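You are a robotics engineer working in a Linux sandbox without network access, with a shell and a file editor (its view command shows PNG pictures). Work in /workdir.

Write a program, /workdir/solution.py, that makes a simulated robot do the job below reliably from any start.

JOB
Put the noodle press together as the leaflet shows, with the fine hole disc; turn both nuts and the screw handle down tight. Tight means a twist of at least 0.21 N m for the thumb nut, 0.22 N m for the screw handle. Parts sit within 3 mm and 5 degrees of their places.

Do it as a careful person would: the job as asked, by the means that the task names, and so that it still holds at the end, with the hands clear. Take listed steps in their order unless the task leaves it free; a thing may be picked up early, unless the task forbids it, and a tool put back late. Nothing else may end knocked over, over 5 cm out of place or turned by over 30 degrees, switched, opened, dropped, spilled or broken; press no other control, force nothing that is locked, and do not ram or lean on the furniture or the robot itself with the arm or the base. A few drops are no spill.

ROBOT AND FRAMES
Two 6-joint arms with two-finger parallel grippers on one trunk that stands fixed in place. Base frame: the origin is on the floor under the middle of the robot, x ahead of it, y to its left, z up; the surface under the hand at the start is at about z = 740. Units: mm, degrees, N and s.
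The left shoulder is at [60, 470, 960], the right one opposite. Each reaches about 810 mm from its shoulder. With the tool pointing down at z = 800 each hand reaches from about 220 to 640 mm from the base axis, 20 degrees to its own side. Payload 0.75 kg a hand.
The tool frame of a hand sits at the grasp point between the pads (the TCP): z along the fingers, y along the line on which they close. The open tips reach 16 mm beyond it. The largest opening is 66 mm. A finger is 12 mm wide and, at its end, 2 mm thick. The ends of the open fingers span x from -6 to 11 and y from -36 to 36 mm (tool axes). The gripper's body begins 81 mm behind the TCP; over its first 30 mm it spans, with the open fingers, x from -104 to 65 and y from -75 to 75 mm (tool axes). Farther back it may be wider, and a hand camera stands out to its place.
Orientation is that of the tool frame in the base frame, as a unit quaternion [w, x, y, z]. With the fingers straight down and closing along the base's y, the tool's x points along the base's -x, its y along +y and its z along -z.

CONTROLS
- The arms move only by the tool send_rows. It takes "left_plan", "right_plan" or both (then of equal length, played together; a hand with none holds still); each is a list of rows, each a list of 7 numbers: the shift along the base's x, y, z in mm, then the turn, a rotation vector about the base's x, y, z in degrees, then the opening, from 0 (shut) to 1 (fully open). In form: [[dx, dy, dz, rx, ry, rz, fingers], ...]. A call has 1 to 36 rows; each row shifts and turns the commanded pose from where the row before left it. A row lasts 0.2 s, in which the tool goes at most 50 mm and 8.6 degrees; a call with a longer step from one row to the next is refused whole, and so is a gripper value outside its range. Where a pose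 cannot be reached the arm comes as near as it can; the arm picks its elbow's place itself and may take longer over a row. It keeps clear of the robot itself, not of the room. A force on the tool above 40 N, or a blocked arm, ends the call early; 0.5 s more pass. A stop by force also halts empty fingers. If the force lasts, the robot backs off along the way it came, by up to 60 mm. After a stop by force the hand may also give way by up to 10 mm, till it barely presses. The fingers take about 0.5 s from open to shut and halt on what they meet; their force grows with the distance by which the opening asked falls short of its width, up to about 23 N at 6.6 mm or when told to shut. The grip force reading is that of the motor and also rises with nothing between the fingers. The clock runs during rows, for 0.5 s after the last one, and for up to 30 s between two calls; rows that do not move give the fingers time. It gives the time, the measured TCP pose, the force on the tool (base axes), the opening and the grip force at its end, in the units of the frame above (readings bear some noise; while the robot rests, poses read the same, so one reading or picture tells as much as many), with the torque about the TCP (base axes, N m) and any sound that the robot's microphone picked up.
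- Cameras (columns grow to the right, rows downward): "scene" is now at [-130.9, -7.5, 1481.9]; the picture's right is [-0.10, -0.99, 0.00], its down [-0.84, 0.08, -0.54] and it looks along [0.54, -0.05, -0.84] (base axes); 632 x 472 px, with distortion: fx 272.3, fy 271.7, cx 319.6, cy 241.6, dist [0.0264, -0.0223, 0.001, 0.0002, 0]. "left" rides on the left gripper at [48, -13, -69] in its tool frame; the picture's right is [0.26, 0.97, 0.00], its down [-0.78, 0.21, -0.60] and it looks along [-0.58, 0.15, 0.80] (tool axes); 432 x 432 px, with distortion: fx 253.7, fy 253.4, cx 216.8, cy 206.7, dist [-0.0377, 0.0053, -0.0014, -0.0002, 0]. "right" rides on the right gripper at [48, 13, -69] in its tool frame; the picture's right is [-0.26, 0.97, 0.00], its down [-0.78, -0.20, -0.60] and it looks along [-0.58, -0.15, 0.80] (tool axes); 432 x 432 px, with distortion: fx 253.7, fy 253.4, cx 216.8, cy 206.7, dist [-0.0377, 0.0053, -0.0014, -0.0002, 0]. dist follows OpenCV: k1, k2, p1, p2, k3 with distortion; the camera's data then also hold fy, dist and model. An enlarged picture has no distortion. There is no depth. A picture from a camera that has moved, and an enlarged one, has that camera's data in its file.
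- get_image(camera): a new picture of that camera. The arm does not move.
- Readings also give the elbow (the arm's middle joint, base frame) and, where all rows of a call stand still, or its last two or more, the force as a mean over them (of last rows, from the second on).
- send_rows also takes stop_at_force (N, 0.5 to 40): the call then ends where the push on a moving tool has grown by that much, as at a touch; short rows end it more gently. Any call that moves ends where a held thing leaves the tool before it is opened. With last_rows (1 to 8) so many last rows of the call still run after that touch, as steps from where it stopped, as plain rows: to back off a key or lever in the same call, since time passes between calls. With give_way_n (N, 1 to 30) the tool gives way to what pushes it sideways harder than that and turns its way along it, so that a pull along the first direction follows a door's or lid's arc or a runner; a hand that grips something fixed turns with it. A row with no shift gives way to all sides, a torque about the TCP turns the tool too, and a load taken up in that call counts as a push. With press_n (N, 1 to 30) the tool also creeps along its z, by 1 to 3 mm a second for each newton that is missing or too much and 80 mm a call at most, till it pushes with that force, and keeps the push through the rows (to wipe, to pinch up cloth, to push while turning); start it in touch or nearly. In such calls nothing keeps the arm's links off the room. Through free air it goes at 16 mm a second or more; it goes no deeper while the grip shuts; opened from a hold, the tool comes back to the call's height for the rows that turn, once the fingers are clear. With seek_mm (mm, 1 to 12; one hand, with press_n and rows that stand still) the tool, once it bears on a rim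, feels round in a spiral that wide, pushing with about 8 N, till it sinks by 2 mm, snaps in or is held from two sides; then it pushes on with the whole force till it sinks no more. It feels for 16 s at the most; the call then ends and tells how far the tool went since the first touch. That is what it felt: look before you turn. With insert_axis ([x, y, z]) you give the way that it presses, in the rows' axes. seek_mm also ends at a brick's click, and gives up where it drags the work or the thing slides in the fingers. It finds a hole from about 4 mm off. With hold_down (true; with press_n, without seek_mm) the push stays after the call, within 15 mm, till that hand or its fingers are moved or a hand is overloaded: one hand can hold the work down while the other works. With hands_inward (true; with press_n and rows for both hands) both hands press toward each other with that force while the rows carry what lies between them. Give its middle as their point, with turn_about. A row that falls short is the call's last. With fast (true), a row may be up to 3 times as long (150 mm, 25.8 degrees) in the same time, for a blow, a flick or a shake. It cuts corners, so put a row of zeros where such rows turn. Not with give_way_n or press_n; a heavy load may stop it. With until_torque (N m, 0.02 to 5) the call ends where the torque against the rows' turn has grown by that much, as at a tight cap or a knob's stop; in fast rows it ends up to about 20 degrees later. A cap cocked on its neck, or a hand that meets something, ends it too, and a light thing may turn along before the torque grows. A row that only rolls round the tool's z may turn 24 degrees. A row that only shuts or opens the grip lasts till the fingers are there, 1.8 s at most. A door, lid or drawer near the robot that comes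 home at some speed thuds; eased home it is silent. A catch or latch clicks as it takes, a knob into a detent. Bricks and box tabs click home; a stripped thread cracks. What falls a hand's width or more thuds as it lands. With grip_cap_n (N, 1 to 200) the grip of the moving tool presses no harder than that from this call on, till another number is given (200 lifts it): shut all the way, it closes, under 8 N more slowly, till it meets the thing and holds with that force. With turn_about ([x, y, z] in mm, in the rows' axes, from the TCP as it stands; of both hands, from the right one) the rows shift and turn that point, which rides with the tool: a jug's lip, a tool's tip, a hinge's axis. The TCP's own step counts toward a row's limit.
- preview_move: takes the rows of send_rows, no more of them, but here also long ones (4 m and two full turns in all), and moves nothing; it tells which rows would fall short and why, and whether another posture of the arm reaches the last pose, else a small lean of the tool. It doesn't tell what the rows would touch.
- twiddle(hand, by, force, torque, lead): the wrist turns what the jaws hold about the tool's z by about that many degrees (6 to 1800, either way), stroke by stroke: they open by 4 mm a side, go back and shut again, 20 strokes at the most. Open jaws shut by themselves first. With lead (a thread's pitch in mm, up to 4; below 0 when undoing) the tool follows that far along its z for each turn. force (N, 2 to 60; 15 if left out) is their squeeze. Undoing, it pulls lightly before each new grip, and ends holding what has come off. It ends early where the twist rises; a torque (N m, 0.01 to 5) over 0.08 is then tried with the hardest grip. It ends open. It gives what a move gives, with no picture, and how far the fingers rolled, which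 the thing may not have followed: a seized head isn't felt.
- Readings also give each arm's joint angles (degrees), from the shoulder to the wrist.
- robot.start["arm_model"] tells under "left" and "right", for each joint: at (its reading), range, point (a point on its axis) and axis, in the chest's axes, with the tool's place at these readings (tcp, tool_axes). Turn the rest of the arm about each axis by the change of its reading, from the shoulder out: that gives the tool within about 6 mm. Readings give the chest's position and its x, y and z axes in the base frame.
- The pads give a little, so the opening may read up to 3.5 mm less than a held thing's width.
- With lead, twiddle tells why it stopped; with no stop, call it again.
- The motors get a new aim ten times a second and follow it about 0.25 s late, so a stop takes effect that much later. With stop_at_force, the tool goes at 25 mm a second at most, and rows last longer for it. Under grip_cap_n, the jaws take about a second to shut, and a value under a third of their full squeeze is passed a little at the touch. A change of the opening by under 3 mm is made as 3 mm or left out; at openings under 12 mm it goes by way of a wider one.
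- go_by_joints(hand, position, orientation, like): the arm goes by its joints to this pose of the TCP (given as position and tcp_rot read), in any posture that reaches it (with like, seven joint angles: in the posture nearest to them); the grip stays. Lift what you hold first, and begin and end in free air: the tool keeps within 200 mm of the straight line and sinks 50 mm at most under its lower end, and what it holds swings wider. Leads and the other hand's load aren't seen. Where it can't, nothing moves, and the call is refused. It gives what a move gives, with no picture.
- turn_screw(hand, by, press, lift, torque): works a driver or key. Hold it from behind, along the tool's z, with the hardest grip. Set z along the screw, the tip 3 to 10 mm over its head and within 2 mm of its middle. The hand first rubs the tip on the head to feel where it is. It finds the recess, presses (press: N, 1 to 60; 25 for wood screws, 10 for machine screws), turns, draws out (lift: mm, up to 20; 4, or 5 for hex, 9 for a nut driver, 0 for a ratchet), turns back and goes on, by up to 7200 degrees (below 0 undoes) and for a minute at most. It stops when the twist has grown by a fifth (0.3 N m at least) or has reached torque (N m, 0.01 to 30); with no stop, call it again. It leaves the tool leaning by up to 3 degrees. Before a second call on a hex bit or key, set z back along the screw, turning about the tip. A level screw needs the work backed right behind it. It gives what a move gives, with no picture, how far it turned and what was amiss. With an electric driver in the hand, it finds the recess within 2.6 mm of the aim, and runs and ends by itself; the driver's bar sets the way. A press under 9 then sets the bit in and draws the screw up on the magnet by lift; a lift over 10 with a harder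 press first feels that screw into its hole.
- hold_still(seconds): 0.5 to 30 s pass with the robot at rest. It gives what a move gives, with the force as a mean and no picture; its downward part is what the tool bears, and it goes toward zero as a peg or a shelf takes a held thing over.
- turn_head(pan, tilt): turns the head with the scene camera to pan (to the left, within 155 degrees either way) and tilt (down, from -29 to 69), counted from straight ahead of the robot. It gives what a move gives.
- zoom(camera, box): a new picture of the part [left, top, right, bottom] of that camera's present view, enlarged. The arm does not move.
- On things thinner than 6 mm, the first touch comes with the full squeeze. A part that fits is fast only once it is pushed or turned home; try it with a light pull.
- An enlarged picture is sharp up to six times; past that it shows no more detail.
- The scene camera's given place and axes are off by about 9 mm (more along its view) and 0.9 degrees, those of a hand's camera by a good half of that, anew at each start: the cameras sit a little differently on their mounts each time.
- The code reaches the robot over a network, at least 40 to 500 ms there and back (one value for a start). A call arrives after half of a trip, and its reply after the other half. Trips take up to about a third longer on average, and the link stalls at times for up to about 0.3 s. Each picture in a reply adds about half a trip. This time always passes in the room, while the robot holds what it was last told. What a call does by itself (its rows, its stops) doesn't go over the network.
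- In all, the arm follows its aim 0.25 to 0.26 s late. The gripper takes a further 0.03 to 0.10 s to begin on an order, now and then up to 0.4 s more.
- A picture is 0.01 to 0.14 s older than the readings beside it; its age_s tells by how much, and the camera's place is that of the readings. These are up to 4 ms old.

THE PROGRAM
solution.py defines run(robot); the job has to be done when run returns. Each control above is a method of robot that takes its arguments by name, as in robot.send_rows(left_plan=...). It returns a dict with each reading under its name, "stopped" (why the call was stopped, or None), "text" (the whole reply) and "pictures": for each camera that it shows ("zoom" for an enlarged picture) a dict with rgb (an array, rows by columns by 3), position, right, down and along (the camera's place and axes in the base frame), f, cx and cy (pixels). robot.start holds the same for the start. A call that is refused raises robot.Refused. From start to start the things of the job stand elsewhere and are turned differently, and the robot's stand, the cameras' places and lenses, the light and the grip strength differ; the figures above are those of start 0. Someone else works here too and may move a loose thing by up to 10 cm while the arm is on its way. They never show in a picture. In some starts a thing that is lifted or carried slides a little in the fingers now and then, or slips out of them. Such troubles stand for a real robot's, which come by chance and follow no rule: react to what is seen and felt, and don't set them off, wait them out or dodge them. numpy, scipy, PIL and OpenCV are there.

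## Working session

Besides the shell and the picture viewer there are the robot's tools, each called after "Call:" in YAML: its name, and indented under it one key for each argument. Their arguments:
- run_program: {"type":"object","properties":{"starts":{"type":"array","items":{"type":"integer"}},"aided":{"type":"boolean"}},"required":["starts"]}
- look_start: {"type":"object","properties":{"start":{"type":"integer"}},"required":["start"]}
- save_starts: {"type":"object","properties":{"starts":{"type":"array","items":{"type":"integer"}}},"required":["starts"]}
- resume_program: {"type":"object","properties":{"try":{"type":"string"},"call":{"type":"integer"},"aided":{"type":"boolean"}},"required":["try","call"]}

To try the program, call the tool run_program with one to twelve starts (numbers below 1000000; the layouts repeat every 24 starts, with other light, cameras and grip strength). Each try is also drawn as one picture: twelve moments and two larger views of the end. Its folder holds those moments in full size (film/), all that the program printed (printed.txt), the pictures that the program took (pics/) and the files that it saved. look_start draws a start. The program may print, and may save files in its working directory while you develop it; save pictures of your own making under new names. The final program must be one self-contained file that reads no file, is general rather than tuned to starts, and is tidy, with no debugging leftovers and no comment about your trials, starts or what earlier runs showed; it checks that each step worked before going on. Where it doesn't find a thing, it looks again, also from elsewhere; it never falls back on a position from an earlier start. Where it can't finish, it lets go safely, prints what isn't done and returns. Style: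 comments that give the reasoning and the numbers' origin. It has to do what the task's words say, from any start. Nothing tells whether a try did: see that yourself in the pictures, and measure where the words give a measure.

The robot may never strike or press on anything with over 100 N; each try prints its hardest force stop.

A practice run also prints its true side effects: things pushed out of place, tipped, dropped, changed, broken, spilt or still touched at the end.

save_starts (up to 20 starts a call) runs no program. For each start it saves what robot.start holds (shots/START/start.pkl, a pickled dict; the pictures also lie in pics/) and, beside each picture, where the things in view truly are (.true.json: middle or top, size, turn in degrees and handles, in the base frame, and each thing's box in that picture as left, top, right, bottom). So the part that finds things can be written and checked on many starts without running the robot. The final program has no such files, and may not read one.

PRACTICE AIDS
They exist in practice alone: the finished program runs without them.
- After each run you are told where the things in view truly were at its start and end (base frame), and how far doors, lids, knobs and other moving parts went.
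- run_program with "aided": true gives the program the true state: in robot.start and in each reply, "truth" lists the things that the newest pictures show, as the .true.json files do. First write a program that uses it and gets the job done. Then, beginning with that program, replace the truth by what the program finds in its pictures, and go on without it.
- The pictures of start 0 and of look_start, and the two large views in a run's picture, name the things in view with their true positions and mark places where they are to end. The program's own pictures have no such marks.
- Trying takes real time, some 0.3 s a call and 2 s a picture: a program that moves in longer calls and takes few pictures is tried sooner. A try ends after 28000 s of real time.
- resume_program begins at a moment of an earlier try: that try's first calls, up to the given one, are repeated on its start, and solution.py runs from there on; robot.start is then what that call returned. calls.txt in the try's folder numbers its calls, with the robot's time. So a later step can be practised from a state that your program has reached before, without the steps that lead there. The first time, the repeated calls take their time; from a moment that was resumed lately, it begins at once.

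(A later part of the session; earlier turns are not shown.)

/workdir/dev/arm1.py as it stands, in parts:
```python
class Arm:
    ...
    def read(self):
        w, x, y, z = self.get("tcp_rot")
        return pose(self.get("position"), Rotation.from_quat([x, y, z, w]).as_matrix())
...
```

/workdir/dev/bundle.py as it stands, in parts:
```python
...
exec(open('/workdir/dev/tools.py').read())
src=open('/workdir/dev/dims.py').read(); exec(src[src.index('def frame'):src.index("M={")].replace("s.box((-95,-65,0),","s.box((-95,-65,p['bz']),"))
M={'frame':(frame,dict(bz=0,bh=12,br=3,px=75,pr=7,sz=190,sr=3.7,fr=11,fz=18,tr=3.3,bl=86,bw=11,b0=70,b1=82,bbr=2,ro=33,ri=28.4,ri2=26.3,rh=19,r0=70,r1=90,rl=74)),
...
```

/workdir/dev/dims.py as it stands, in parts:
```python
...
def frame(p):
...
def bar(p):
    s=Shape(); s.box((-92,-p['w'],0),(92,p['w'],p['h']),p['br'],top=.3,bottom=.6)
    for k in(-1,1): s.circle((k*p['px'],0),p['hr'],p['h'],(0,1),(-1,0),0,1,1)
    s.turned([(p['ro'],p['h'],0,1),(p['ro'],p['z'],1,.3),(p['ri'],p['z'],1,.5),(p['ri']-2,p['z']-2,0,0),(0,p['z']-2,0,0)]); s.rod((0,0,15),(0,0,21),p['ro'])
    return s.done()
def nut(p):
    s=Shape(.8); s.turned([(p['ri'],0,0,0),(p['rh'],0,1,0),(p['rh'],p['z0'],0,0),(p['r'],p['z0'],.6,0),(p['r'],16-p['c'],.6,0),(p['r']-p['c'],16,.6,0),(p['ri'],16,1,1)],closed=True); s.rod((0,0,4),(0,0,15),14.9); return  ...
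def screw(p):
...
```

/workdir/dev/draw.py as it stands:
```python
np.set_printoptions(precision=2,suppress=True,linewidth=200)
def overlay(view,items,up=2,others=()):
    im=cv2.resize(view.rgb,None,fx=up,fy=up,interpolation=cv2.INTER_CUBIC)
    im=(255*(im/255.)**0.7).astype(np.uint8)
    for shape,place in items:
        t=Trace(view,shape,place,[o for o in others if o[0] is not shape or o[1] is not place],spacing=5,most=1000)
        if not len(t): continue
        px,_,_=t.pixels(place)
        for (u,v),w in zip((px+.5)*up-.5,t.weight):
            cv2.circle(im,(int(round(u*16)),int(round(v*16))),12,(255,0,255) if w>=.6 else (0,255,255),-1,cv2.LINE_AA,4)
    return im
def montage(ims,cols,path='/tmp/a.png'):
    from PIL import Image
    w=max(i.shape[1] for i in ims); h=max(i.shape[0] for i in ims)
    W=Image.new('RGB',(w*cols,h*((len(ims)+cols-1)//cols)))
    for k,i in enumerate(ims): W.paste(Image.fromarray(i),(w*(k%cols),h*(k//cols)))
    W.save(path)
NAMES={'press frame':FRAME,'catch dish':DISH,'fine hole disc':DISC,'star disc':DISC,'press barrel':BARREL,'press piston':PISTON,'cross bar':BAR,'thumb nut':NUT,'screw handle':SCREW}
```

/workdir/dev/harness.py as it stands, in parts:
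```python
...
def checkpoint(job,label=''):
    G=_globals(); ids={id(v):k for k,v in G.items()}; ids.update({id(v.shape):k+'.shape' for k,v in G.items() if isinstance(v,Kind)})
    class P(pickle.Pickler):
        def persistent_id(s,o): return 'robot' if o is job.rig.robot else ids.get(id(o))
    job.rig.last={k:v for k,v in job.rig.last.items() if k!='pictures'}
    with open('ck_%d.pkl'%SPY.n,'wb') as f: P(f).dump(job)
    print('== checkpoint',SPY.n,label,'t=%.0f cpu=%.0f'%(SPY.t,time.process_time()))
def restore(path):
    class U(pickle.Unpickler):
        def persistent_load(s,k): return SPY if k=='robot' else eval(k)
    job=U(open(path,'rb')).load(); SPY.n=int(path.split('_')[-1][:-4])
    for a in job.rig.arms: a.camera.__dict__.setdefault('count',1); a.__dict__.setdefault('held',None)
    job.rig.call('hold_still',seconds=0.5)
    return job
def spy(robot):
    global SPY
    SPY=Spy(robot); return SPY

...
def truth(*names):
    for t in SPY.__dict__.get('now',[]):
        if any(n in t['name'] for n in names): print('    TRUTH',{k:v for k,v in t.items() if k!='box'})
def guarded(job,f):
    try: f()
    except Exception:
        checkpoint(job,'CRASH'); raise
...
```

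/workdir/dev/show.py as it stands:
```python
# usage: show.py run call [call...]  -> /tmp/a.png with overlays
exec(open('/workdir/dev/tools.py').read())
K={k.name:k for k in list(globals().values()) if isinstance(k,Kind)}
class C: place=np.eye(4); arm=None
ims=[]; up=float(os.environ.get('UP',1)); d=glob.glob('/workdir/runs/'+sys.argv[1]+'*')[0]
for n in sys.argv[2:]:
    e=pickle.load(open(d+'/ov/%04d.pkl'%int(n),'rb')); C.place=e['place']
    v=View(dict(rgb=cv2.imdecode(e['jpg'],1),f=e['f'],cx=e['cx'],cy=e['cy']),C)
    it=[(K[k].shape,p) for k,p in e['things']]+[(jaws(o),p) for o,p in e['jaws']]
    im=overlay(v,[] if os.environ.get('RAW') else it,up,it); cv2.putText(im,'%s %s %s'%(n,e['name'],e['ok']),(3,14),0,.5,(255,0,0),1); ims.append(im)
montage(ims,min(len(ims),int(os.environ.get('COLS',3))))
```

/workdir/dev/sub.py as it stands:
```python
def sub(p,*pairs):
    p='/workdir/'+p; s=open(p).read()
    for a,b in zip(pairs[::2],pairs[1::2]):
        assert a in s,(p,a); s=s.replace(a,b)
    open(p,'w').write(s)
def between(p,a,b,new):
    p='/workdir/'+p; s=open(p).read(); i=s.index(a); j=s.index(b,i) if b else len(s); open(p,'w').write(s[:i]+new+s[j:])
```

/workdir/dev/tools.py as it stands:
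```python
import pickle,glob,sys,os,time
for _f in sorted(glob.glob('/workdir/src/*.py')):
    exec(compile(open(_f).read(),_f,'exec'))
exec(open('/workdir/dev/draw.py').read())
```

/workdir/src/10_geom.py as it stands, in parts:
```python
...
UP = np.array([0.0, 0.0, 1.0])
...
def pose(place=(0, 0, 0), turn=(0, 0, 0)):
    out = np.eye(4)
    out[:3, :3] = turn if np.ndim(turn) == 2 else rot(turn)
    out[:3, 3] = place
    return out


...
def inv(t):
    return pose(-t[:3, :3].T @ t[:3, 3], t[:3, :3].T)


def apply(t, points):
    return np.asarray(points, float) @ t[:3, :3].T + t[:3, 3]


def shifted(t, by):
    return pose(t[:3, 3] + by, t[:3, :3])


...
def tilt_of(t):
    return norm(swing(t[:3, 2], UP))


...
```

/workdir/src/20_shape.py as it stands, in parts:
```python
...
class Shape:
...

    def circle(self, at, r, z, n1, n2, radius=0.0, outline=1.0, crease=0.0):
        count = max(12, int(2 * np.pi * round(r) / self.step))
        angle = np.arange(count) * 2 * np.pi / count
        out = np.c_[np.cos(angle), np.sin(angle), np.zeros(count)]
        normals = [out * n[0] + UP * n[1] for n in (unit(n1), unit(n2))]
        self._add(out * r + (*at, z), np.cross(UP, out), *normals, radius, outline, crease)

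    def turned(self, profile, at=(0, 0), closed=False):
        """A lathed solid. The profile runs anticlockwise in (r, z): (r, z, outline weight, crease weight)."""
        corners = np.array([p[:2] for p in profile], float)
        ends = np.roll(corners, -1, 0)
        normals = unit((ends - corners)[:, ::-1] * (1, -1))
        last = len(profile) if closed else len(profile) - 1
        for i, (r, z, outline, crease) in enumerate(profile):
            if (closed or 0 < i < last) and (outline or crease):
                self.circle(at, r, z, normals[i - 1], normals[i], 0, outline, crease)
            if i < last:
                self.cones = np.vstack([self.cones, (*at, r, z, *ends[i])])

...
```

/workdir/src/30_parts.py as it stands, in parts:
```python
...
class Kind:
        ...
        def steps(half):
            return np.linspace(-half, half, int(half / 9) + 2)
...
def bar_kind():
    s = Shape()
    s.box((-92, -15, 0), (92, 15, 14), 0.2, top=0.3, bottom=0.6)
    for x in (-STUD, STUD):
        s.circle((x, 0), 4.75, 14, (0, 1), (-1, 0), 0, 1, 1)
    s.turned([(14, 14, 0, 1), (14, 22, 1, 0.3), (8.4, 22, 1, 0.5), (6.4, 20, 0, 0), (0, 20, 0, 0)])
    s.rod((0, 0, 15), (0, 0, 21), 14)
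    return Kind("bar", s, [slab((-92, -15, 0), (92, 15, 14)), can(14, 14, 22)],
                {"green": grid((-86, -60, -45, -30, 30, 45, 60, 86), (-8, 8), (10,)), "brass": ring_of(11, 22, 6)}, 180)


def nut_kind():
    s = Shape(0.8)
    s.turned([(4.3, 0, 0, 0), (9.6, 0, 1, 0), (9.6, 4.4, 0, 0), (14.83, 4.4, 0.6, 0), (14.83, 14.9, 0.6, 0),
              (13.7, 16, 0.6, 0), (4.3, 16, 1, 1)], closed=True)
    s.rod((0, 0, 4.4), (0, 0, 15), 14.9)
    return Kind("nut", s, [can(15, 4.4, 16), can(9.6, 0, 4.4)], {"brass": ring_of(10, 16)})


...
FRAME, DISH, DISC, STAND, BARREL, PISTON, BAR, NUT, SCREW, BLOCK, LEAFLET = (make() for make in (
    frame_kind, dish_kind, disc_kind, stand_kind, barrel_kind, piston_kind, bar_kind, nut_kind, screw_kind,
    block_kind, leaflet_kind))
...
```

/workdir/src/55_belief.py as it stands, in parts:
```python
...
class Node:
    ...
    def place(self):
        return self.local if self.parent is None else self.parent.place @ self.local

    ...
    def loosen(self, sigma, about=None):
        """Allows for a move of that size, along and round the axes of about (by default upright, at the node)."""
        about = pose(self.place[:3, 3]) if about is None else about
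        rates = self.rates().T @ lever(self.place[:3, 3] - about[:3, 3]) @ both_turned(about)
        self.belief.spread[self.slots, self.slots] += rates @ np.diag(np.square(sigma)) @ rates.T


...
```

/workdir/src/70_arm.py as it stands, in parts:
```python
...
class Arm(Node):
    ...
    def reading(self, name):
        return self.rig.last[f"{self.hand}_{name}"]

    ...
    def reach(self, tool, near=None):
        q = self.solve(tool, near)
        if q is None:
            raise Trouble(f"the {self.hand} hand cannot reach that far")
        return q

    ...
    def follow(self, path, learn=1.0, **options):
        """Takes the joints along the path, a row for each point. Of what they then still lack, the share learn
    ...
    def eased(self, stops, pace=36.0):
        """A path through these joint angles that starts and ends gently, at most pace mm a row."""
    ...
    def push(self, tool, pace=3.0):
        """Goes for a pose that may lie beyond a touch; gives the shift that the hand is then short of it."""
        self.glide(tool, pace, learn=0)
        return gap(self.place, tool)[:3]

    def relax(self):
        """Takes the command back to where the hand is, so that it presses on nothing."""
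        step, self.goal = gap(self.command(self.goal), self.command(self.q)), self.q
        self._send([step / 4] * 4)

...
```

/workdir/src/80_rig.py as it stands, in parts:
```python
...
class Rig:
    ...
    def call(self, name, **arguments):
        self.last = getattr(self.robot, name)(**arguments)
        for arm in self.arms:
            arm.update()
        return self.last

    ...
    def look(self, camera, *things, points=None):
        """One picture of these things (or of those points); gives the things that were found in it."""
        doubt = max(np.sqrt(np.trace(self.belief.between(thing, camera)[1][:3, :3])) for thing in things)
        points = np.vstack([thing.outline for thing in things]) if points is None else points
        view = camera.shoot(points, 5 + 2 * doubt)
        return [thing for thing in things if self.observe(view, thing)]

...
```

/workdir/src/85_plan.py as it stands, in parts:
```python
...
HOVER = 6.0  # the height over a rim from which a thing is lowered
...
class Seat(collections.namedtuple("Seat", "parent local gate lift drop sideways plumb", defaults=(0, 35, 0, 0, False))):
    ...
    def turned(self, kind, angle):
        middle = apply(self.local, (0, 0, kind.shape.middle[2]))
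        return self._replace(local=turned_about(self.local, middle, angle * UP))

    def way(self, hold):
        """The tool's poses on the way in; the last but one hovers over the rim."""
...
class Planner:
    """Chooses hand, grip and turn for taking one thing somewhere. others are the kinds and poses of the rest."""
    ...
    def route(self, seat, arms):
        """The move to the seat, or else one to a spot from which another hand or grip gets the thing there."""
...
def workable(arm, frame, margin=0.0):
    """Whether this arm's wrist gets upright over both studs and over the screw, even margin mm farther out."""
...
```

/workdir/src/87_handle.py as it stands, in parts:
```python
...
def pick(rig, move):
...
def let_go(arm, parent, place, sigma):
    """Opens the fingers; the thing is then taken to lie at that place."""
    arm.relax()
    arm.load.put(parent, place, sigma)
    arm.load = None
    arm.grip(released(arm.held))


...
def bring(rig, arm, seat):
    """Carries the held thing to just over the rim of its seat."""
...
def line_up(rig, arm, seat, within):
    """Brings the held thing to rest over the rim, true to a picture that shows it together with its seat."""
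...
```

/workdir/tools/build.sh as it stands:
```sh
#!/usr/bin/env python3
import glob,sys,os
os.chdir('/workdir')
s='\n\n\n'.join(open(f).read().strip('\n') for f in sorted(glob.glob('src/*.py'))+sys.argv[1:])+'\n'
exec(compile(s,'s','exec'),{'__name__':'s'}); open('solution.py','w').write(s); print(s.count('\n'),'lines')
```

```bash
cd /workdir && cut -c1-200 runs/027_start0/printed.txt | grep -v "scene sees" | sed -n 1,75p
```

```text
== checkpoint 261 bar t=298 cpu=2
HAUL right -75.0 15 [-99.8 -92.6   0.    0.   -0.  -15.5] ['nut']
    crept [ 0.1 -0.2  0.2  0.  -0.  -0. ]
    [264] right sees nut     ok sc 0.68 n 172 sur 0.3 d [ 1.   0.3  0.  -0.  -0.   0.1] err [ 1.2 -0.1  1.7] tilt 0.0/0
    [266] right sees nut     ok sc 0.63 n 174 sur 0.2 d [-0.   0.1 -0.2 -0.1 -0.1  0.8] err [ 1.2 -0.1  1.7] tilt 0.1/0
    settle right in 1: [ 0.5 -0.2 -0.  -0.   0.1  0.1]
    [268] right sees nut     ok sc 0.62 n 174 sur 0.2 d [ 0.1  0.1 -0.2 -0.1 -0.1 -0.7] err [ 1.2 -0.1  1.7] tilt 0.1/0
    crept [-0.3 -0.3 -0.   0.1 -0.1 -0. ]
    [273] right sees nut     ok sc 0.63 n 141 sur 0.3 d [ 0.6  0.2 -0.4 -0.5 -0.2 -0. ] err [2.1 0.7 1.4] tilt 0.6/0
    [275] right sees nut     ok sc 0.62 n 138 sur 2.2 d [-0.3  0.  -1.4 -0.4  1.2  0. ] err [3.5 0.6 1.4] tilt 1.4/2
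    crept [ 0.  -0.3  0.2 -0.  -0.  -0. ]
    [281] right sees nut     ok sc 0.65 n 174 sur 0.6 d [-0.4 -0.2 -1.2 -0.   0.  -0. ] err [3.9 0.8 1.7] tilt 0.0/0
    crept [ 0.2  0.2  0.4 -0.1  0.   0.1]
    [284] right sees frame   ok sc 0.81 n 409 sur 1.7 d [-1.7  2.1  0.7  0.2  0.1  0.1] err [ 2.7  1.5 -0.1] tilt 0.1/0
    settle right in 3: [ 0.3 -0.3 -0.2  0.1  0.1  0. ]
    [288] right sees frame   ok sc 0.81 n 354 sur 0.5 d [-0.2  0.2  0.   0.2  0.1 -0. ] err [ 2.6  1.4 -0.1] tilt 0.0/0
    crept [ 0.3  0.5  0.4  0.   0.1 -0. ]
    [292] right sees frame   ok sc 0.81 n 274 sur 0.2 d [ 0.2  0.8  0.5  0.2  0.  -0. ] err [2.6 1.1 0.2] tilt 0.2/0
leg [-5.7 -3.8 -0. ] [20.6, 15.8, -10.6] 13.5 [4.5 5.6 0.3 0.3 0.  1.3] 0.1865531763036316
    crept [0.1 0.2 0.3 0.1 0.  0.1]
    [294] right sees frame   ok sc 0.82 n 289 sur 0.2 d [-0.6  1.   0.1  0.1  0.   0.5] err [2.1 0.3 0.2] tilt 0.2/0
leg [-7.3 -3.6 -0. ] [21.0, 13.6, -12.1] 13.5 [0.4 1.6 0.4 0.3 0.  0.9] 0.23954077152075823
    crept [ 0.1  0.2  0.3  0.  -0.   0. ]
    [296] right sees frame   ok sc 0.80 n 295 sur 0.1 d [-0.4  0.8 -0.   0.   0.   0.3] err [2.2 0.4 0.2] tilt 0.3/0
leg [-8.  -2.7 -0. ] [20.6, 13.3, -11.3] 13.5 [-0.5  1.2  0.4  0.3  0.1  0.9] 0.27464571408477384
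    [298] right sees frame   ok sc 0.82 n 298 sur 0.0 d [ 0.1  0.3 -0.1  0.   0.  -0.1] err [2.4 1.1 0.2] tilt 0.3/0
leg [-9.  -2.9 -0. ] [21.0, 14.0, -10.8] 13.5 [0.2 2.1 0.3 0.4 0.1 0.3] 0.2946235430314639
    [300] right sees frame   ok sc 0.82 n 303 sur 0.0 d [ 0.2 -0.  -0.   0.   0.  -0.2] err [2.3 0.3 0.2] tilt 0.3/0
leg [-9.2 -2.8 -0. ] [19.7, 13.4, -11.9] 13.5 [-0.3  1.4  0.3  0.4  0.1 -0.1] 0.3316347878045345
    [302] right sees frame   ok sc 0.84 n 285 sur 0.0 d [ 0.3 -0.  -0.1  0.   0.1 -0.3] err [2.  0.7 0.1] tilt 0.4/0
leg [-9.7 -3.3 -0. ] [19.7, 12.8, -12.0] 13.5 [ 0.4  1.7  0.2  0.5  0.1 -0.5] 0.3909146188475944
    [304] right sees frame   ok sc 0.82 n 280 sur 0.1 d [ 0.6 -0.5  0.  -0.  -0.  -0.4] err [1.9 0.4 0.1] tilt 0.4/0
leg [-10.1  -3.5  -0. ] [19.6, 12.2, -11.5] 13.5 [ 0.7  1.   0.2  0.4  0.1 -0.8] 0.36012100472349073
    crept [ 0.3  0.1  0.6 -0.  -0.1 -0. ]
    [308] right sees frame   ok sc 0.83 n 367 sur 0.2 d [0.2 0.4 0.3 0.1 0.1 0.1] err [ 2.   1.1 -0. ] tilt 0.0/0
== checkpoint 321 bar t=374 cpu=13
MOVE bar right cost 1.1 [ 370.7 -135.2  930. ] tilt 0.0855415009783346
    crept [ 0.3  0.1 -0.1  0.   0.  -0. ]
    [324] right sees bar     ok sc 0.98 n 343 sur 2.6 d [ 1.5  0.3 -1.8 -0.1  0.3  0.2] err [3.9 0.  6. ] tilt 0.2/0
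    crept [ 0.3 -0.  -0.1 -0.  -0.  -0. ]
    [326] right sees bar     ok sc 0.95 n 332 sur 0.7 d [ 0.5  0.1 -0.5 -0.1 -0.1  0. ] err [4.1 0.1 6. ] tilt 0.2/0
    settle right in 1: [-0.  -0.2  1.   0.1  0.   0.3]
    crept [ 0.3  0.1 -0.   0.   0.1 -0. ]
    [328] right sees bar     ok sc 0.89 n 330 sur 0.8 d [ 0.5 -0.1 -0.5 -0.1 -0.1  0. ] err [4.4 0.1 6. ] tilt 0.2/0
    crept [ 0.1 -0.3 -0.2 -0.1 -0.  -0. ]
    [333] right sees bar     ok sc 0.90 n 320 sur 0.1 d [ 0.  -0.  -0.3 -0.5 -0.2  0.1] err [4.5 0.1 4.8] tilt 0.7/1
    [335] right sees bar     ok sc 0.86 n 319 sur 0.2 d [-0.2 -0.   0.2  0.1  0.2 -0. ] err [4.6 0.3 4.8] tilt 0.3/0
    [336] right sees frame   ok sc 0.91 n 166 sur 0.5 d [-0.3  0.2 -0.1  0.1  0.2  0.1] err [ 3.1  0.6 -0. ] tilt 0.1/0
    [338] right sees frame   ok sc 0.92 n 133 sur 0.1 d [ 0.1 -0.1 -0.1  0.   0.   0. ] err [ 3.2  0.5 -0. ] tilt 0.1/0
    settle right in 2: [-0.4  0.1  0.8 -0.1  0.1  0.2]
    [341] right sees frame   ok sc 0.91 n 136 sur 0.1 d [-0.1 -0.  -0.1  0.   0.  -0. ] err [ 3.2  0.5 -0. ] tilt 0.1/0
    [341] right sees bar     ok sc 0.86 n 320 sur 0.0 d [-0.  -0.   0.1  0.   0.  -0. ] err [3.8 1.2 5.4] tilt 0.1/0
lined [[ 0.2 -0.  -1.1]
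 [ 0.7 -0.6 -0.5]]
    settle right in 1: [-0.5 -0.1 -0.8  0.   0.1 -0.3]
    crept [ 0.4  0.1 -0.1 -0.1 -0.   0. ]
    [343] right sees frame   ok sc 0.91 n 142 sur 0.1 d [-0.   0.1  0.2  0.   0.   0. ] err [ 3.3  0.5 -0. ] tilt 0.1/0
    [343] right sees bar     ok sc 0.86 n 319 sur 0.0 d [-0.  0.  0.  0.  0.  0.] err [4.2 0.7 5.7] tilt 0.1/0
lined [[ 1.  -0.2  0.6]
 [ 0.6  0.4  0.6]]
    settle right in 1: [-0.4 -0.2  0.8  0.2 -0.1 -0. ]
    [345] right sees frame   ok sc 0.93 n 132 sur 0.0 d [-0.1  0.  -0.   0.   0.  -0. ] err [ 3.3  0.5 -0. ] tilt 0.1/0
    [345] right sees bar     ok sc 0.87 n 319 sur 0.0 d [-0.  0.  0.  0.  0. -0.] err [4.  0.8 5.5] tilt 0.3/0
lined [[ 0.5  0.2 -0.4]
 [ 0.5  0.2 -0.8]]
push 13.0 [-0.2  0.1  0.4] [0.7, 1.2, -1.7] 22.027057392799748
push 18.0 [-0.5 -0.  -0.3] [0.1, 0.7, -2.0] 17.72480273710039
push 37.39941573130193 [ 0. -0. -1.] [0.9, 1.5, 8.1] -0.9759953754861499
    [352] right sees frame   ok sc 0.92 n 144 sur 0.2 d [ 0.  -0.  -0.6  0.   0.  -0. ] err [ 3.3  0.4 -0. ] tilt 0.1/0
    [353] right sees bar     ok sc 0.93 n 320 sur 0.2 d [ 0.4 -0.1 -0.4 -0.3  0.   0.1] err [3.9 0.4 5.8] tilt 0.3/0
seated bar [ 0.3 -0.1 -0.3 -0.3  0.   0.1]
    TRUTH {'name': 'press barrel', 'centre': [369.0, -135.0, 848.0], 'size': [50.0, 50.0, 60.0], 'yaw': 18.0, 'tilt': 0, 'foot_top_z': [818.0, 878.0]}
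    TRUTH {'name': 'cross bar', 'centre': [368.0, -136.0, 941.0], 'size': [184.0, 30.0, 22.0], 'yaw': -139.0, 'tilt': 0, 'foot_top_z': [930.0, 952.0]}
    TRUTH {'name': 'press frame', 'centre': [368.0, -136.0, 850.0], 'size': [190.0, 130.0, 220.0], 'yaw': -139.0, 'tilt': 0, 'foot_top_z': [740.0, 960.0]}
    TRUTH {'name': 'press barrel', 'centre': [369.0, -135.0, 848.0], 'size': [50.0, 50.0, 60.0], 'yaw': 18.0, 'tilt': 0, 'foot_top_z': [818.0, 878.0]}
```

View /workdir/runs/027_start0/film.png

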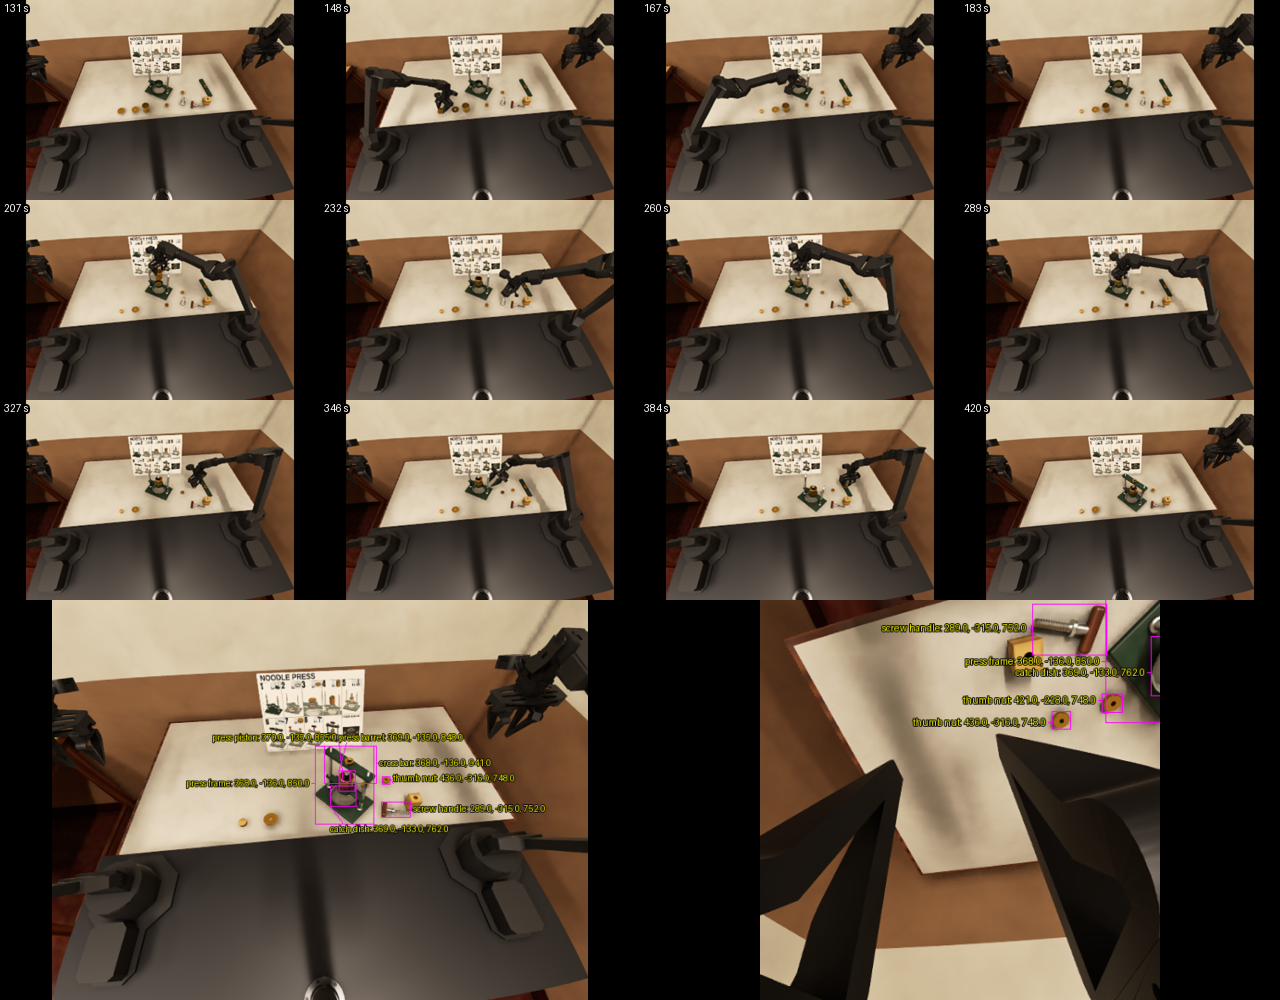

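```bash
cd /workdir && cat > dev/expJ.py <<'EOF'
def run(robot):
    spy(robot); job=restore('/workdir/runs/027_start0/ck_366.pkl'); rig=job.rig
    def go():
        thing,seat,within=job.steps()[5]
        able=[a for a in rig.arms if workable(a,job.frame.place)]
        move=Planner(rig,thing).route(seat,able); arm=move.arm; seat=move.seat
        print(move.cost,move.seat.place[:3,3])
        def tell(l):
            rig.look(arm.camera,thing); print(l,'q',arm.q,'F',arm.reading('ft_force'),'T',arm.reading('torque'),'open',arm.reading('opening'),'tool',apply(inv(seat.place),arm.place[:3,3]),'tilt %.1f'%tilt_of(arm.place@pose(turn=(180,0,0)))); truth('nut')
        pick(rig,move)
        q=arm.reach(seat.way(inv(thing.local))[-2]); seat=seat.turned(NUT,q[5]+150)
        bring(rig,arm,seat); line_up(rig,arm,seat,within); checkpoint(job,'lined')
        tell('hover')
        print(arm.push(shifted(arm.place,-(HOVER+4)*UP))); tell('touch')
        for k in range(3):
            q=arm.goal.copy()
            arm.follow([q+(0,0,0,0,0,a) for a in np.arange(8,101,8)],0); tell('roll')
        checkpoint(job,'rolled')
        print('pull',arm.push(shifted(arm.place,6*UP))); tell('pull')
        arm.relax(); tell('relaxed')
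        q=arm.goal.copy(); let_go(arm,job.frame,thing.place,[1,1,2,2,2,1]); tell('open')
        arm.follow(arm.eased([q,q*(1,1,1,1,1,0)]),0)
        for k in range(4):
            r=rig.call('twiddle',hand=arm.hand,by=1500,force=15,torque=0.3,lead=1.25); thing.loosen([.5,.5,5,1,1,1]); tell('twiddled')
    guarded(job,go)
EOF
tools/build.sh dev/harness.py dev/expJ.py
```

```text
2217 lines
```

Call:
resume_program:
  try: "027_start0"
  call: 366
  aided: true

```text
start 0: the program ran to its end; ended at 483 s after 47 calls; force stops 0; side effects: np nut1 on the floor; picture: runs/028_start0/film.png
truly, at the start (base frame, mm): press frame middle [466.0, -44.0, 850.0], turned -123.0 degrees; catch dish middle [427.0, 390.0, 748.0], turned -143.0 degrees; fine hole disc middle [300.0, 240.0, 753.0], turned -90.0 degrees; press barrel middle [298.0, 62.0, 770.0], turned 52.0 degrees; press piston middle [324.0, -210.0, 777.0], turned 111.0 degrees; cross bar middle [456.0, -425.0, 751.0], turned -172.0 degrees; thumb nut middle [421.0, -228.0, 748.0], turned 3.0 degrees; thumb nut middle [317.0, -88.0, 748.0], turned -164.0 degrees; screw handle middle [289.0, -315.0, 752.0], turned 161.0 degrees; star disc middle [300.0, 140.0, 753.0], turned -90.0 degrees
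truly, at the end (base frame, mm): press frame middle [367.0, -136.0, 850.0], turned -139.0 degrees; catch dish middle [368.0, -133.0, 762.0], turned -40.0 degrees; press barrel middle [368.0, -135.0, 848.0], turned 18.0 degrees; press piston middle [370.0, -135.0, 855.0], turned 97.0 degrees; cross bar middle [368.0, -136.0, 941.0], turned -139.0 degrees; thumb nut middle [421.0, -228.0, 748.0], turned 3.0 degrees; screw handle middle [289.0, -315.0, 752.0], turned 161.0 degrees; star disc middle [300.0, 140.0, 753.0], turned -90.0 degrees
t', 'centre': [891.0, -913.0, 8.0], 'size': [30.0, 29.0, 16.0], 'yaw': 29.0, 'tilt': 180, 'foot_top_z': [0.0, 16.0]}
  !! stop at call 408 twiddle the jaws are shut, and hold nothing
  >> twiddle {'hand': 'right', 'by': 1500, 'force': 15, 'torque': 0.3, 'lead': 1.25} ['fingers rolled: 0.0', 'strokes: 0', 'stopped: the jaws are shut, and hold nothing']
    [409] right sees nut     NO sc 0.38 n 62 sur 0.5 d [-0.8  0.5  3.8  0.6  0.1 -0. ] err [-106.8   44.3  221.3] tilt 2.4/0
twiddled q [47.6  7.3 95.4  1.6 81.1 -0.1] F [0.8, 1.1, -1.2] T [0.08, -0.15, -0.03] open 0.0 tool [ 0.5 -0.6 39.7] tilt 2.0
    TRUTH {'name': 'thumb nut', 'centre': [421.0, -228.0, 748.0], 'size': [30.0, 29.0, 16.0], 'yaw': 3.0, 'tilt': 0, 'foot_top_z': [740.0, 756.0]}
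    TRUTH {'name': 'thumb nut', 'centre': [891.0, -913.0, 8.0], 'size': [30.0, 29.0, 16.0], 'yaw': 29.0, 'tilt': 180, 'foot_top_z': [0.0, 16.0]}
  !! stop at call 410 twiddle the jaws are shut, and hold nothing
  >> twiddle {'hand': 'right', 'by': 1500, 'force': 15, 'torque': 0.3, 'lead': 1.25} ['fingers rolled: 0.0', 'strokes: 0', 'stopped: the jaws are shut, and hold nothing']
    crept [ 0.  -0.3 -0.1 -0.   0.   0.1]
    [411] right sees nut     NO sc 0.41 n 64 sur 0.4 d [-1.   0.   3.1 -0.2 -0.1 -0. ] err [-106.8   44.3  221.3] tilt 2.4/0
twiddled q [47.6  7.2 95.4  1.6 81.  -0.1] F [1.4, 3.1, -1.3] T [0.11, -0.12, 0.0] open 0.0 tool [ 0.5 -0.3 39.9] tilt 1.9
    TRUTH {'name': 'thumb nut', 'centre': [421.0, -228.0, 748.0], 'size': [30.0, 29.0, 16.0], 'yaw': 3.0, 'tilt': 0, 'foot_top_z': [740.0, 756.0]}
    TRUTH {'name': 'thumb nut', 'centre': [891.0, -913.0, 8.0], 'size': [30.0, 29.0, 16.0], 'yaw': 29.0, 'tilt': 180, 'foot_top_z': [0.0, 16.0]}
  !! stop at call 412 twiddle the jaws are shut, and hold nothing
  >> twiddle {'hand': 'right', 'by': 1500, 'force': 15, 'torque': 0.3, 'lead': 1.25} ['fingers rolled: 0.0', 'strokes: 0', 'stopped: the jaws are shut, and hold nothing']
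    [413] right sees nut     NO sc 0.43 n 92 sur 5.7 d [ -1.2  -4.4 -12.4   0.7  -0.6   0. ] err [-106.8   44.3  221.3] tilt 2.4/0
twiddled q [47.6  7.2 95.4  1.6 81.1 -0.1] F [2.6, 2.7, -1.7] T [0.07, -0.08, -0.01] open 0.0 tool [ 0.4 -0.3 40.2] tilt 1.9
    TRUTH {'name': 'thumb nut', 'centre': [421.0, -228.0, 748.0], 'size': [30.0, 29.0, 16.0], 'yaw': 3.0, 'tilt': 0, 'foot_top_z': [740.0, 756.0]}
    TRUTH {'name': 'thumb nut', 'centre': [891.0, -913.0, 8.0], 'size': [30.0, 29.0, 16.0], 'yaw': 29.0, 'tilt': 180, 'foot_top_z': [0.0, 16.0]}
```

```bash
cd /workdir && cut -c1-200 runs/028_start0/printed.txt | grep -v "scene sees\|421.0, -228" | sed -n 1,58p; python3 dev/show.py 028_start0 $(ls runs/028_start0/ov | cut -c1-4 | sed -n '5,16p' | tr '\n' ' ') ; ls runs/028_start0/ov
```

```text
1.5026873130536875 [ 314.9 -184.7  944.1]
    crept [ 0.3  0.2  0.  -0.1  0.1 -0. ]
    [370] right sees nut     ok sc 0.61 n 174 sur 0.3 d [ 0.8  0.5 -0.1  0.1 -0.  -0. ] err [3.7 0.4 1.7] tilt 0.0/0
    crept [ 0.2 -0.2  0.  -0.  -0.1  0. ]
    [372] right sees nut     ok sc 0.58 n 174 sur 0.1 d [ 0.2  0.1 -0.3  0.1 -0.  -0. ] err [3.8 0.5 1.7] tilt 0.0/0
    settle right in 2: [-0.3  0.5  0.5  0.2 -0.   0.1]
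    [375] right sees nut     ok sc 0.56 n 174 sur 0.3 d [-0.2  0.1 -0.3  0.  -0.   0. ] err [3.6 0.5 1.7] tilt 0.1/0
    crept [ 0.2 -0.1  0.5 -0.   0.   0. ]
    [380] right sees nut     ok sc 0.59 n 158 sur 0.3 d [ 0.4 -0.8 -0.2 -0.6 -0.1 -0. ] err [3.7 0.5 1. ] tilt 0.5/0
    crept [ 0.3 -0.3  0.2  0.   0.  -0.1]
    [382] right sees nut     ok sc 0.58 n 158 sur 0.3 d [ 0.1  0.1 -0.2  0.4 -0.9 -0. ] err [3.9 0.3 1.8] tilt 0.8/0
    [383] right sees frame   ok sc 0.79 n 183 sur 0.7 d [-0.2  0.9 -0.1  0.1 -0.2 -0.1] err [ 3.9  0.6 -0. ] tilt 0.1/0
    [385] right sees frame   ok sc 0.73 n 193 sur 0.4 d [-0.3  0.1 -0.2  0.  -0.1  0.1] err [ 3.6  0.6 -0. ] tilt 0.0/0
    settle right in 2: [ 0.2 -0.2 -0.5  0.2  0.2  0.4]
    [388] right sees frame   NO sc 0.00 n 0 sur 0.0 d [0. 0. 0. 0. 0. 0.] err [ 3.6  0.6 -0. ] tilt 0.0/0
    [388] right sees nut     ok sc 0.62 n 158 sur 0.0 d [ 0.   0.  -0.  -0.  -0.1 -0. ] err [ 3.8 -0.5  0.9] tilt 0.3/1
lined [[-0.2  0.1  0.2]]
== checkpoint 388 lined t=450 cpu=2
    [389] right sees nut     ok sc 0.60 n 158 sur 0.0 d [-0. -0. -0.  0. -0.  0.] err [ 3.8 -0.5  0.9] tilt 0.3/1
hover q [  47.7    6.6   95.6    1.3   80.7 -148.9] F [-0.1, 0.7, 3.1] T [-0.2, 0.08, 0.0] open 29.2 tool [-0.3 -0.4 43.8] tilt 1.2
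    TRUTH {'name': 'thumb nut', 'centre': [310.0, -184.0, 975.0], 'size': [30.0, 29.0, 16.0], 'yaw': -6.0, 'tilt': 1, 'foot_top_z': [966.0, 983.0]}
[-0.6  0.1 -0.1]
    crept [ 0.2 -0.1  0.3  0.   0.1  0. ]
    [391] right sees nut     ok sc 0.56 n 158 sur 0.1 d [-0.  -0.  -0.  -0.  -0.1 -0. ] err [ 4.6 -0.8  1.3] tilt 0.4/1
touch q [  47.6    7.    96.9    1.4   78.9 -149.1] F [0.0, 0.2, 2.8] T [-0.19, 0.11, -0.01] open 29.2 tool [-1.1 -0.4 34.2] tilt 1.2
    TRUTH {'name': 'thumb nut', 'centre': [310.0, -184.0, 965.0], 'size': [30.0, 29.0, 16.0], 'yaw': -6.0, 'tilt': 1, 'foot_top_z': [956.0, 973.0]}
    crept [-0.1 -0.   0.4  0.  -0.1  0.1]
    [393] right sees nut     ok sc 0.58 n 158 sur 0.0 d [ 0.  0.  0.  0. -0.  0.] err [ 4.5 -0.1  1.5] tilt 2.3/2
roll q [ 47.6   7.2  97.1   1.3  78.8 -53. ] F [-0.7, -2.2, -1.4] T [0.21, -0.05, 0.01] open 29.2 tool [-0.7  0.5 31.4] tilt 1.5
    TRUTH {'name': 'thumb nut', 'centre': [310.0, -185.0, 962.0], 'size': [30.0, 29.0, 16.0], 'yaw': -102.0, 'tilt': 2, 'foot_top_z': [953.0, 970.0]}
    [395] right sees nut     NO sc 0.43 n 158 sur 0.7 d [ 0.1  0.  -0.1  0.  -0.   0. ] err [ 4.4 -0.3  1.7] tilt 3.0/2
roll q [47.6  7.5 96.9  1.5 79.2 43. ] F [-3.0, -2.5, -3.4] T [0.19, -0.12, -0.01] open 28.8 tool [-0.2  0.2 30.6] tilt 1.8
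    TRUTH {'name': 'thumb nut', 'centre': [310.0, -185.0, 961.0], 'size': [30.0, 29.0, 16.0], 'yaw': 161.0, 'tilt': 2, 'foot_top_z': [953.0, 970.0]}
    crept [ 0.3 -0.4 -0.2  0.1  0.1 -0.1]
    [397] right sees nut     NO sc 0.23 n 143 sur 0.2 d [-0. -0.  0.  0.  0.  0.] err [ 4.2 -0.   1.2] tilt 1.7/3
roll q [ 47.4   7.5  97.    1.8  78.9 138.7] F [0.4, 1.3, 0.4] T [-0.02, 0.05, 0.04] open 28.1 tool [-0.4 -0.4 30.1] tilt 1.6
    TRUTH {'name': 'thumb nut', 'centre': [310.0, -185.0, 961.0], 'size': [30.0, 29.0, 16.0], 'yaw': 60.0, 'tilt': 3, 'foot_top_z': [952.0, 970.0]}
== checkpoint 397 rolled t=462 cpu=2
pull [ 0.2 -0.8 -0.2]
    crept [ 0.2 -0.4  0.1  0.   0.  -0. ]
    [399] right sees nut     NO sc 0.18 n 142 sur 0.5 d [ 0.  -0.1  0.1 -0.   0.   0. ] err [4.1 0.2 1.6] tilt 2.1/3
pull q [ 47.3   7.6  95.7   2.   80.6 138.6] F [-4.9, -4.0, -3.1] T [0.04, -0.11, 0.01] open 28.1 tool [-0.3 -0.7 36.4] tilt 2.1
    TRUTH {'name': 'thumb nut', 'centre': [310.0, -185.0, 967.0], 'size': [30.0, 29.0, 16.0], 'yaw': 59.0, 'tilt': 3, 'foot_top_z': [958.0, 976.0]}
    [401] right sees nut     NO sc 0.23 n 143 sur 0.5 d [ 0.  -0.1  0.1 -0.   0.   0. ] err [3.2 0.3 1.3] tilt 2.4/3
relaxed q [ 47.2   7.6  95.4   2.5  80.7 138.4] F [-5.5, -5.3, -3.0] T [0.09, -0.19, -0.02] open 28.1 tool [-0.1 -1.7 37.2] tilt 2.2
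    TRUTH {'name': 'thumb nut', 'centre': [311.0, -184.0, 968.0], 'size': [30.0, 29.0, 16.0], 'yaw': 59.0, 'tilt': 3, 'foot_top_z': [959.0, 977.0]}
  !! sound at 403 ['heard: thud']
    crept [0.3 0.  0.2 0.1 0.  0.1]
    [404] right sees nut     NO sc 0.26 n 172 sur 11.5 d [ 6.4  0.8 -1.6 -0.3  1.7  0.1] err [-106.8   44.3  221.3] tilt 2.4/0
open q [ 47.1   8.   94.7   2.7  81.3 138.4] F [-1.6, -1.9, -0.5] T [-0.21, 0.07, -0.04] open 42.1 tool [-0.3 -3.3 38.4] tilt 2.5
    TRUTH {'name': 'thumb nut', 'centre': [151.0, -389.0, 75.0], 'size': [30.0, 29.0, 16.0], 'yaw': 172.0, 'tilt': 66, 'foot_top_z': [53.0, 98.0]}
  !! sound at 405 ['heard: thud, thud, thud, thud']
  !! stop at call 406 twiddle the jaws are shut, and hold nothing
  >> twiddle {'hand': 'right', 'by': 1500, 'force': 15, 'torque': 0.3, 'lead': 1.25} ['fingers rolled: 0.0', 'strokes: 0', 'stopped: the jaws are shut, and hold nothing']
    [407] right sees nut     NO sc 0.34 n 64 sur 0.4 d [ 0.8  0.8 -1.3 -0.5 -0.   0. ] err [-106.8   44.3  221.3] tilt 2.4/0
twiddled q [47.6  7.4 95.4  1.6 81.1 -0.1] F [1.4, 2.7, -1.2] T [0.12, -0.14, -0.03] open 0.0 tool [ 0.7 -0.7 39.4] tilt 2.0
    TRUTH {'name': 'thumb nut', 'centre': [891.0, -913.0, 8.0], 'size': [30.0, 29.0, 16.0], 'yaw': 29.0, 'tilt': 180, 'foot_top_z': [0.0, 16.0]}
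  !! stop at call 408 twiddle the jaws are shut, and hold nothing
0370.pkl
0372.pkl
0375.pkl
0380.pkl
0382.pkl
0383.pkl
0385.pkl
0388.pkl
0389.pkl
0391.pkl
0393.pkl
0395.pkl
0397.pkl
0399.pkl
0401.pkl
0404.pkl
0407.pkl
0409.pkl
0411.pkl
0413.pkl
```

View /tmp/a.png

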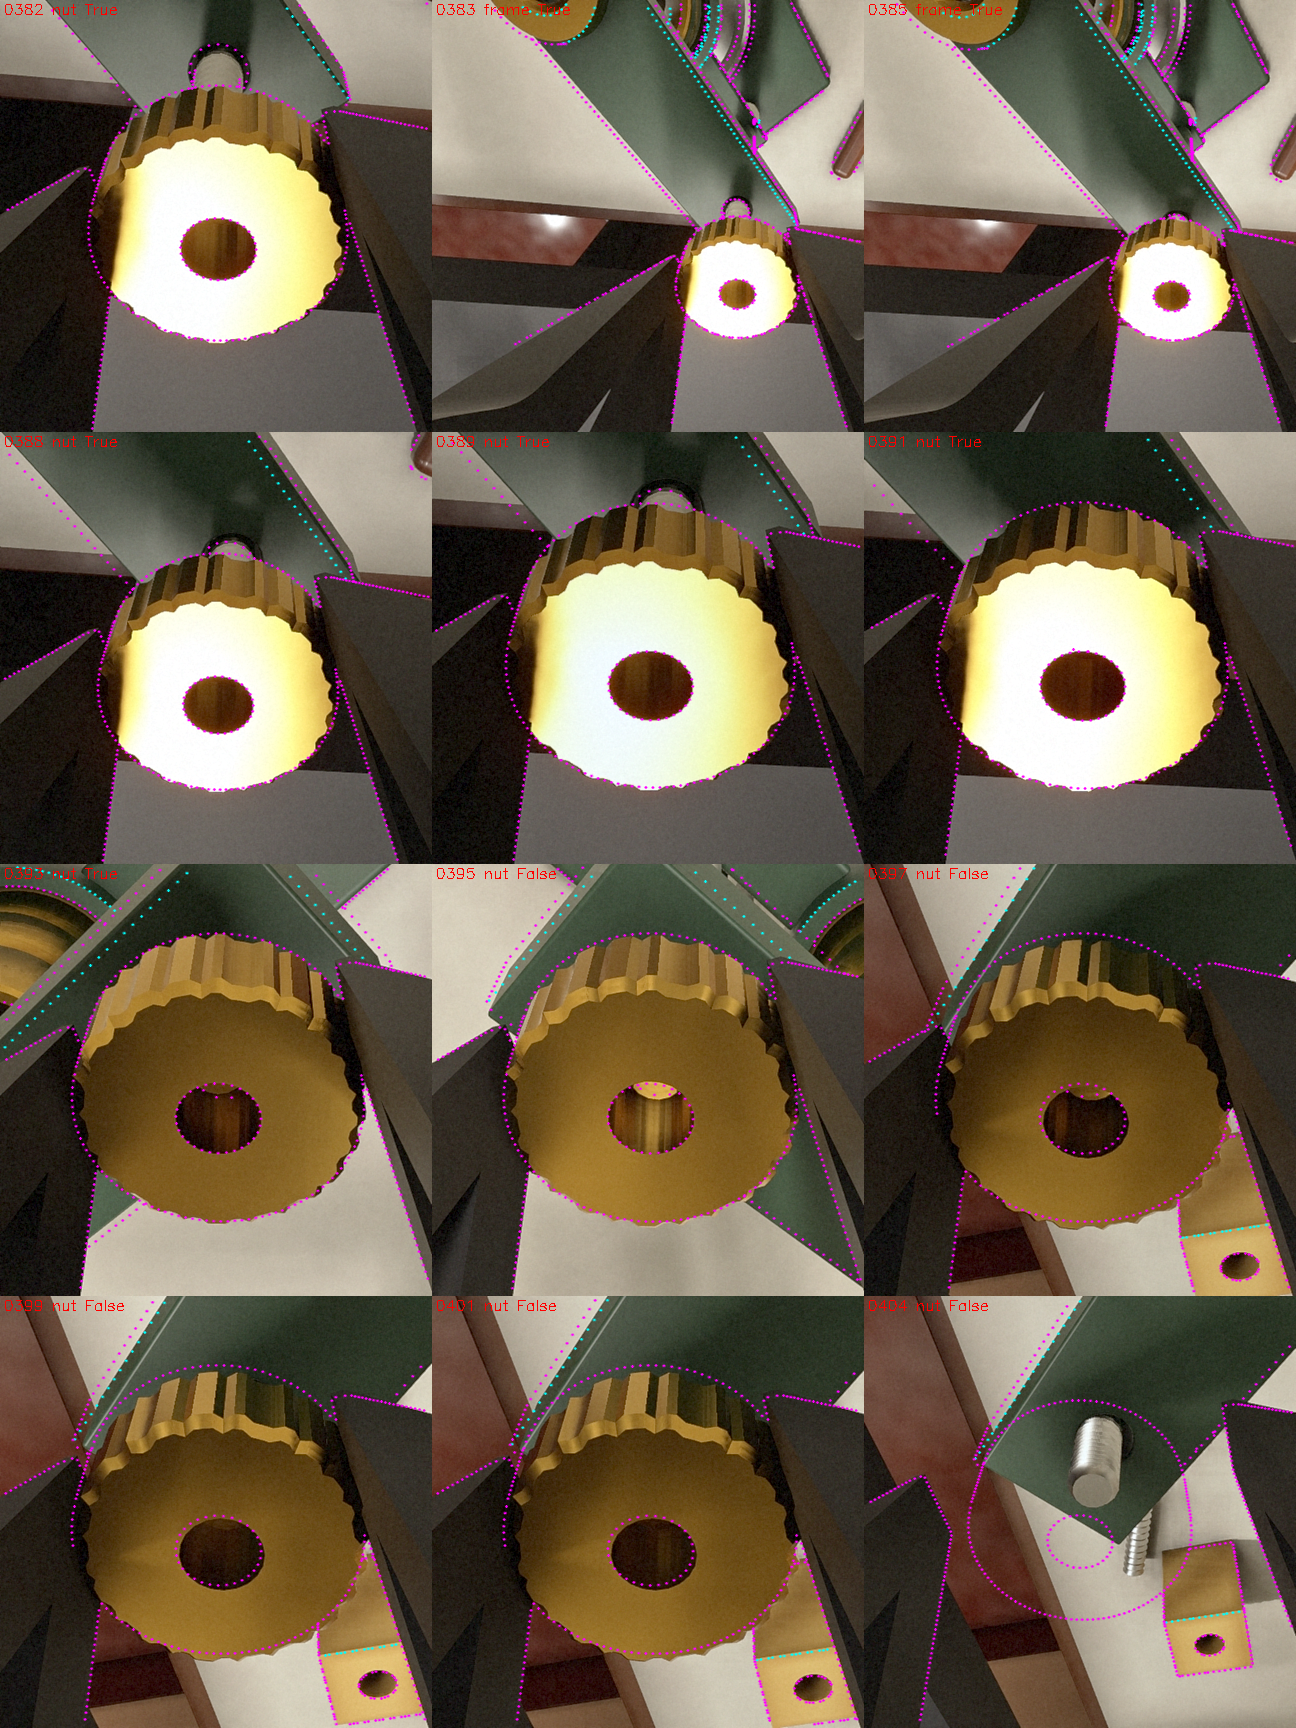

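```bash
cd /workdir && python3 - <<'EOF'
exec(open('dev/sub.py').read())
sub('src/20_shape.py','def circle(self, at, r, z, n1, n2, radius=0.0, outline=1.0, crease=0.0):','def circle(self, at, r, z, n1, n2, outline=1.0, crease=0.0, smear=0.0):',
'*normals, radius, outline, crease)','*normals, 0, outline, crease, smear)',
'def turned(self, profile, at=(0, 0), closed=False):','def turned(self, profile, at=(0, 0), closed=False, ribs=0):',
'normals[i], 0, outline, crease)','normals[i], outline, crease, ribs and r * 2 * np.pi / ribs)')
sub('src/30_parts.py','(-1, 0), 0, 1, 1)','(-1, 0), 1, 1)','(13.7, 16, 0.6, 0), (4.3, 16, 1, 1)], closed=True)','(13.7, 16, 0.6, 0), (4.3, 16, 1, 1)], closed=True, ribs=18)')
sub('dev/dims.py','(-1,0),0,1,1)','(-1,0),1,1)',"(p['ri'],16,1,1)],closed=True)","(p['ri'],16,1,1)],closed=True,ribs=18)")
sub('dev/harness.py',"""        if any(n in t['name'] for n in names): print('    TRUTH',{k:v for k,v in t.items() if k!='box'})""",
"""        if any(n in t['name'].split() for n in names) and t['centre'][2]>758 or t['centre'][2]<700: print('    TRUTH',*[v for k,v in t.items() if k not in('box','size')])""")
EOF
python3 dev/bundle.py nut 02
cat > dev/expJ.py <<'EOF'
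def run(robot):
    spy(robot); job=restore('/workdir/runs/028_start0/ck_388.pkl'); rig=job.rig
    def go():
        arm=rig.arms[1]; thing=arm.load; seat=job.steps()[5][1]
        def tell(l,look=True):
            if look: thing.loosen([.5,.5,.5,1,1,1]); rig.look(arm.camera,thing)
            print(l,'q',arm.q,'F',arm.reading('ft_force'),'T',arm.reading('torque'),'open',arm.reading('opening'),'tool',apply(inv(seat.place),arm.place[:3,3]),'nut',apply(inv(seat.place),thing.place[:3,3])); truth('nut')
        p0=arm.place
        for d in(12,16,20,24,28):
            sh=arm.push(shifted(p0,-d*UP)); print(d,sh); tell('touch')
            if sh[2]<-4: break
        for k in range(3):
            q=arm.goal.copy()
            arm.follow([q+(0,0,0,0,0,a) for a in np.arange(8,101,8)],0); tell('roll')
        checkpoint(job,'rolled')
        p1=arm.place
        print('pull',arm.push(shifted(p1,5*UP))); tell('pull')
        print(arm.push(p1)); arm.relax(); tell('relaxed')
        q=arm.goal.copy(); let_go(arm,job.frame,thing.place,[1,1,2,2,2,1]); tell('open')
        arm.follow(arm.eased([q,q*(1,1,1,1,1,0)]),0)
        for k in range(4):
            r=rig.call('twiddle',hand=arm.hand,by=720,force=15,torque=0.3,lead=1.25); thing.loosen([.5,.5,3,1,1,1]); tell('twiddled')
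    guarded(job,go)
EOF
tools/build.sh dev/harness.py dev/expJ.py
```

```text
20 pictures
0.868 0.839 0.779 0.782 0.688 0.689 0.689 
ri=4.28(-0.02±0.01) rh=9.60(+0.00±2.00) z0=4.92(+0.52±0.12) r=14.84(+0.01±0.03) c=1.47(+0.37±0.09)
2215 lines
```

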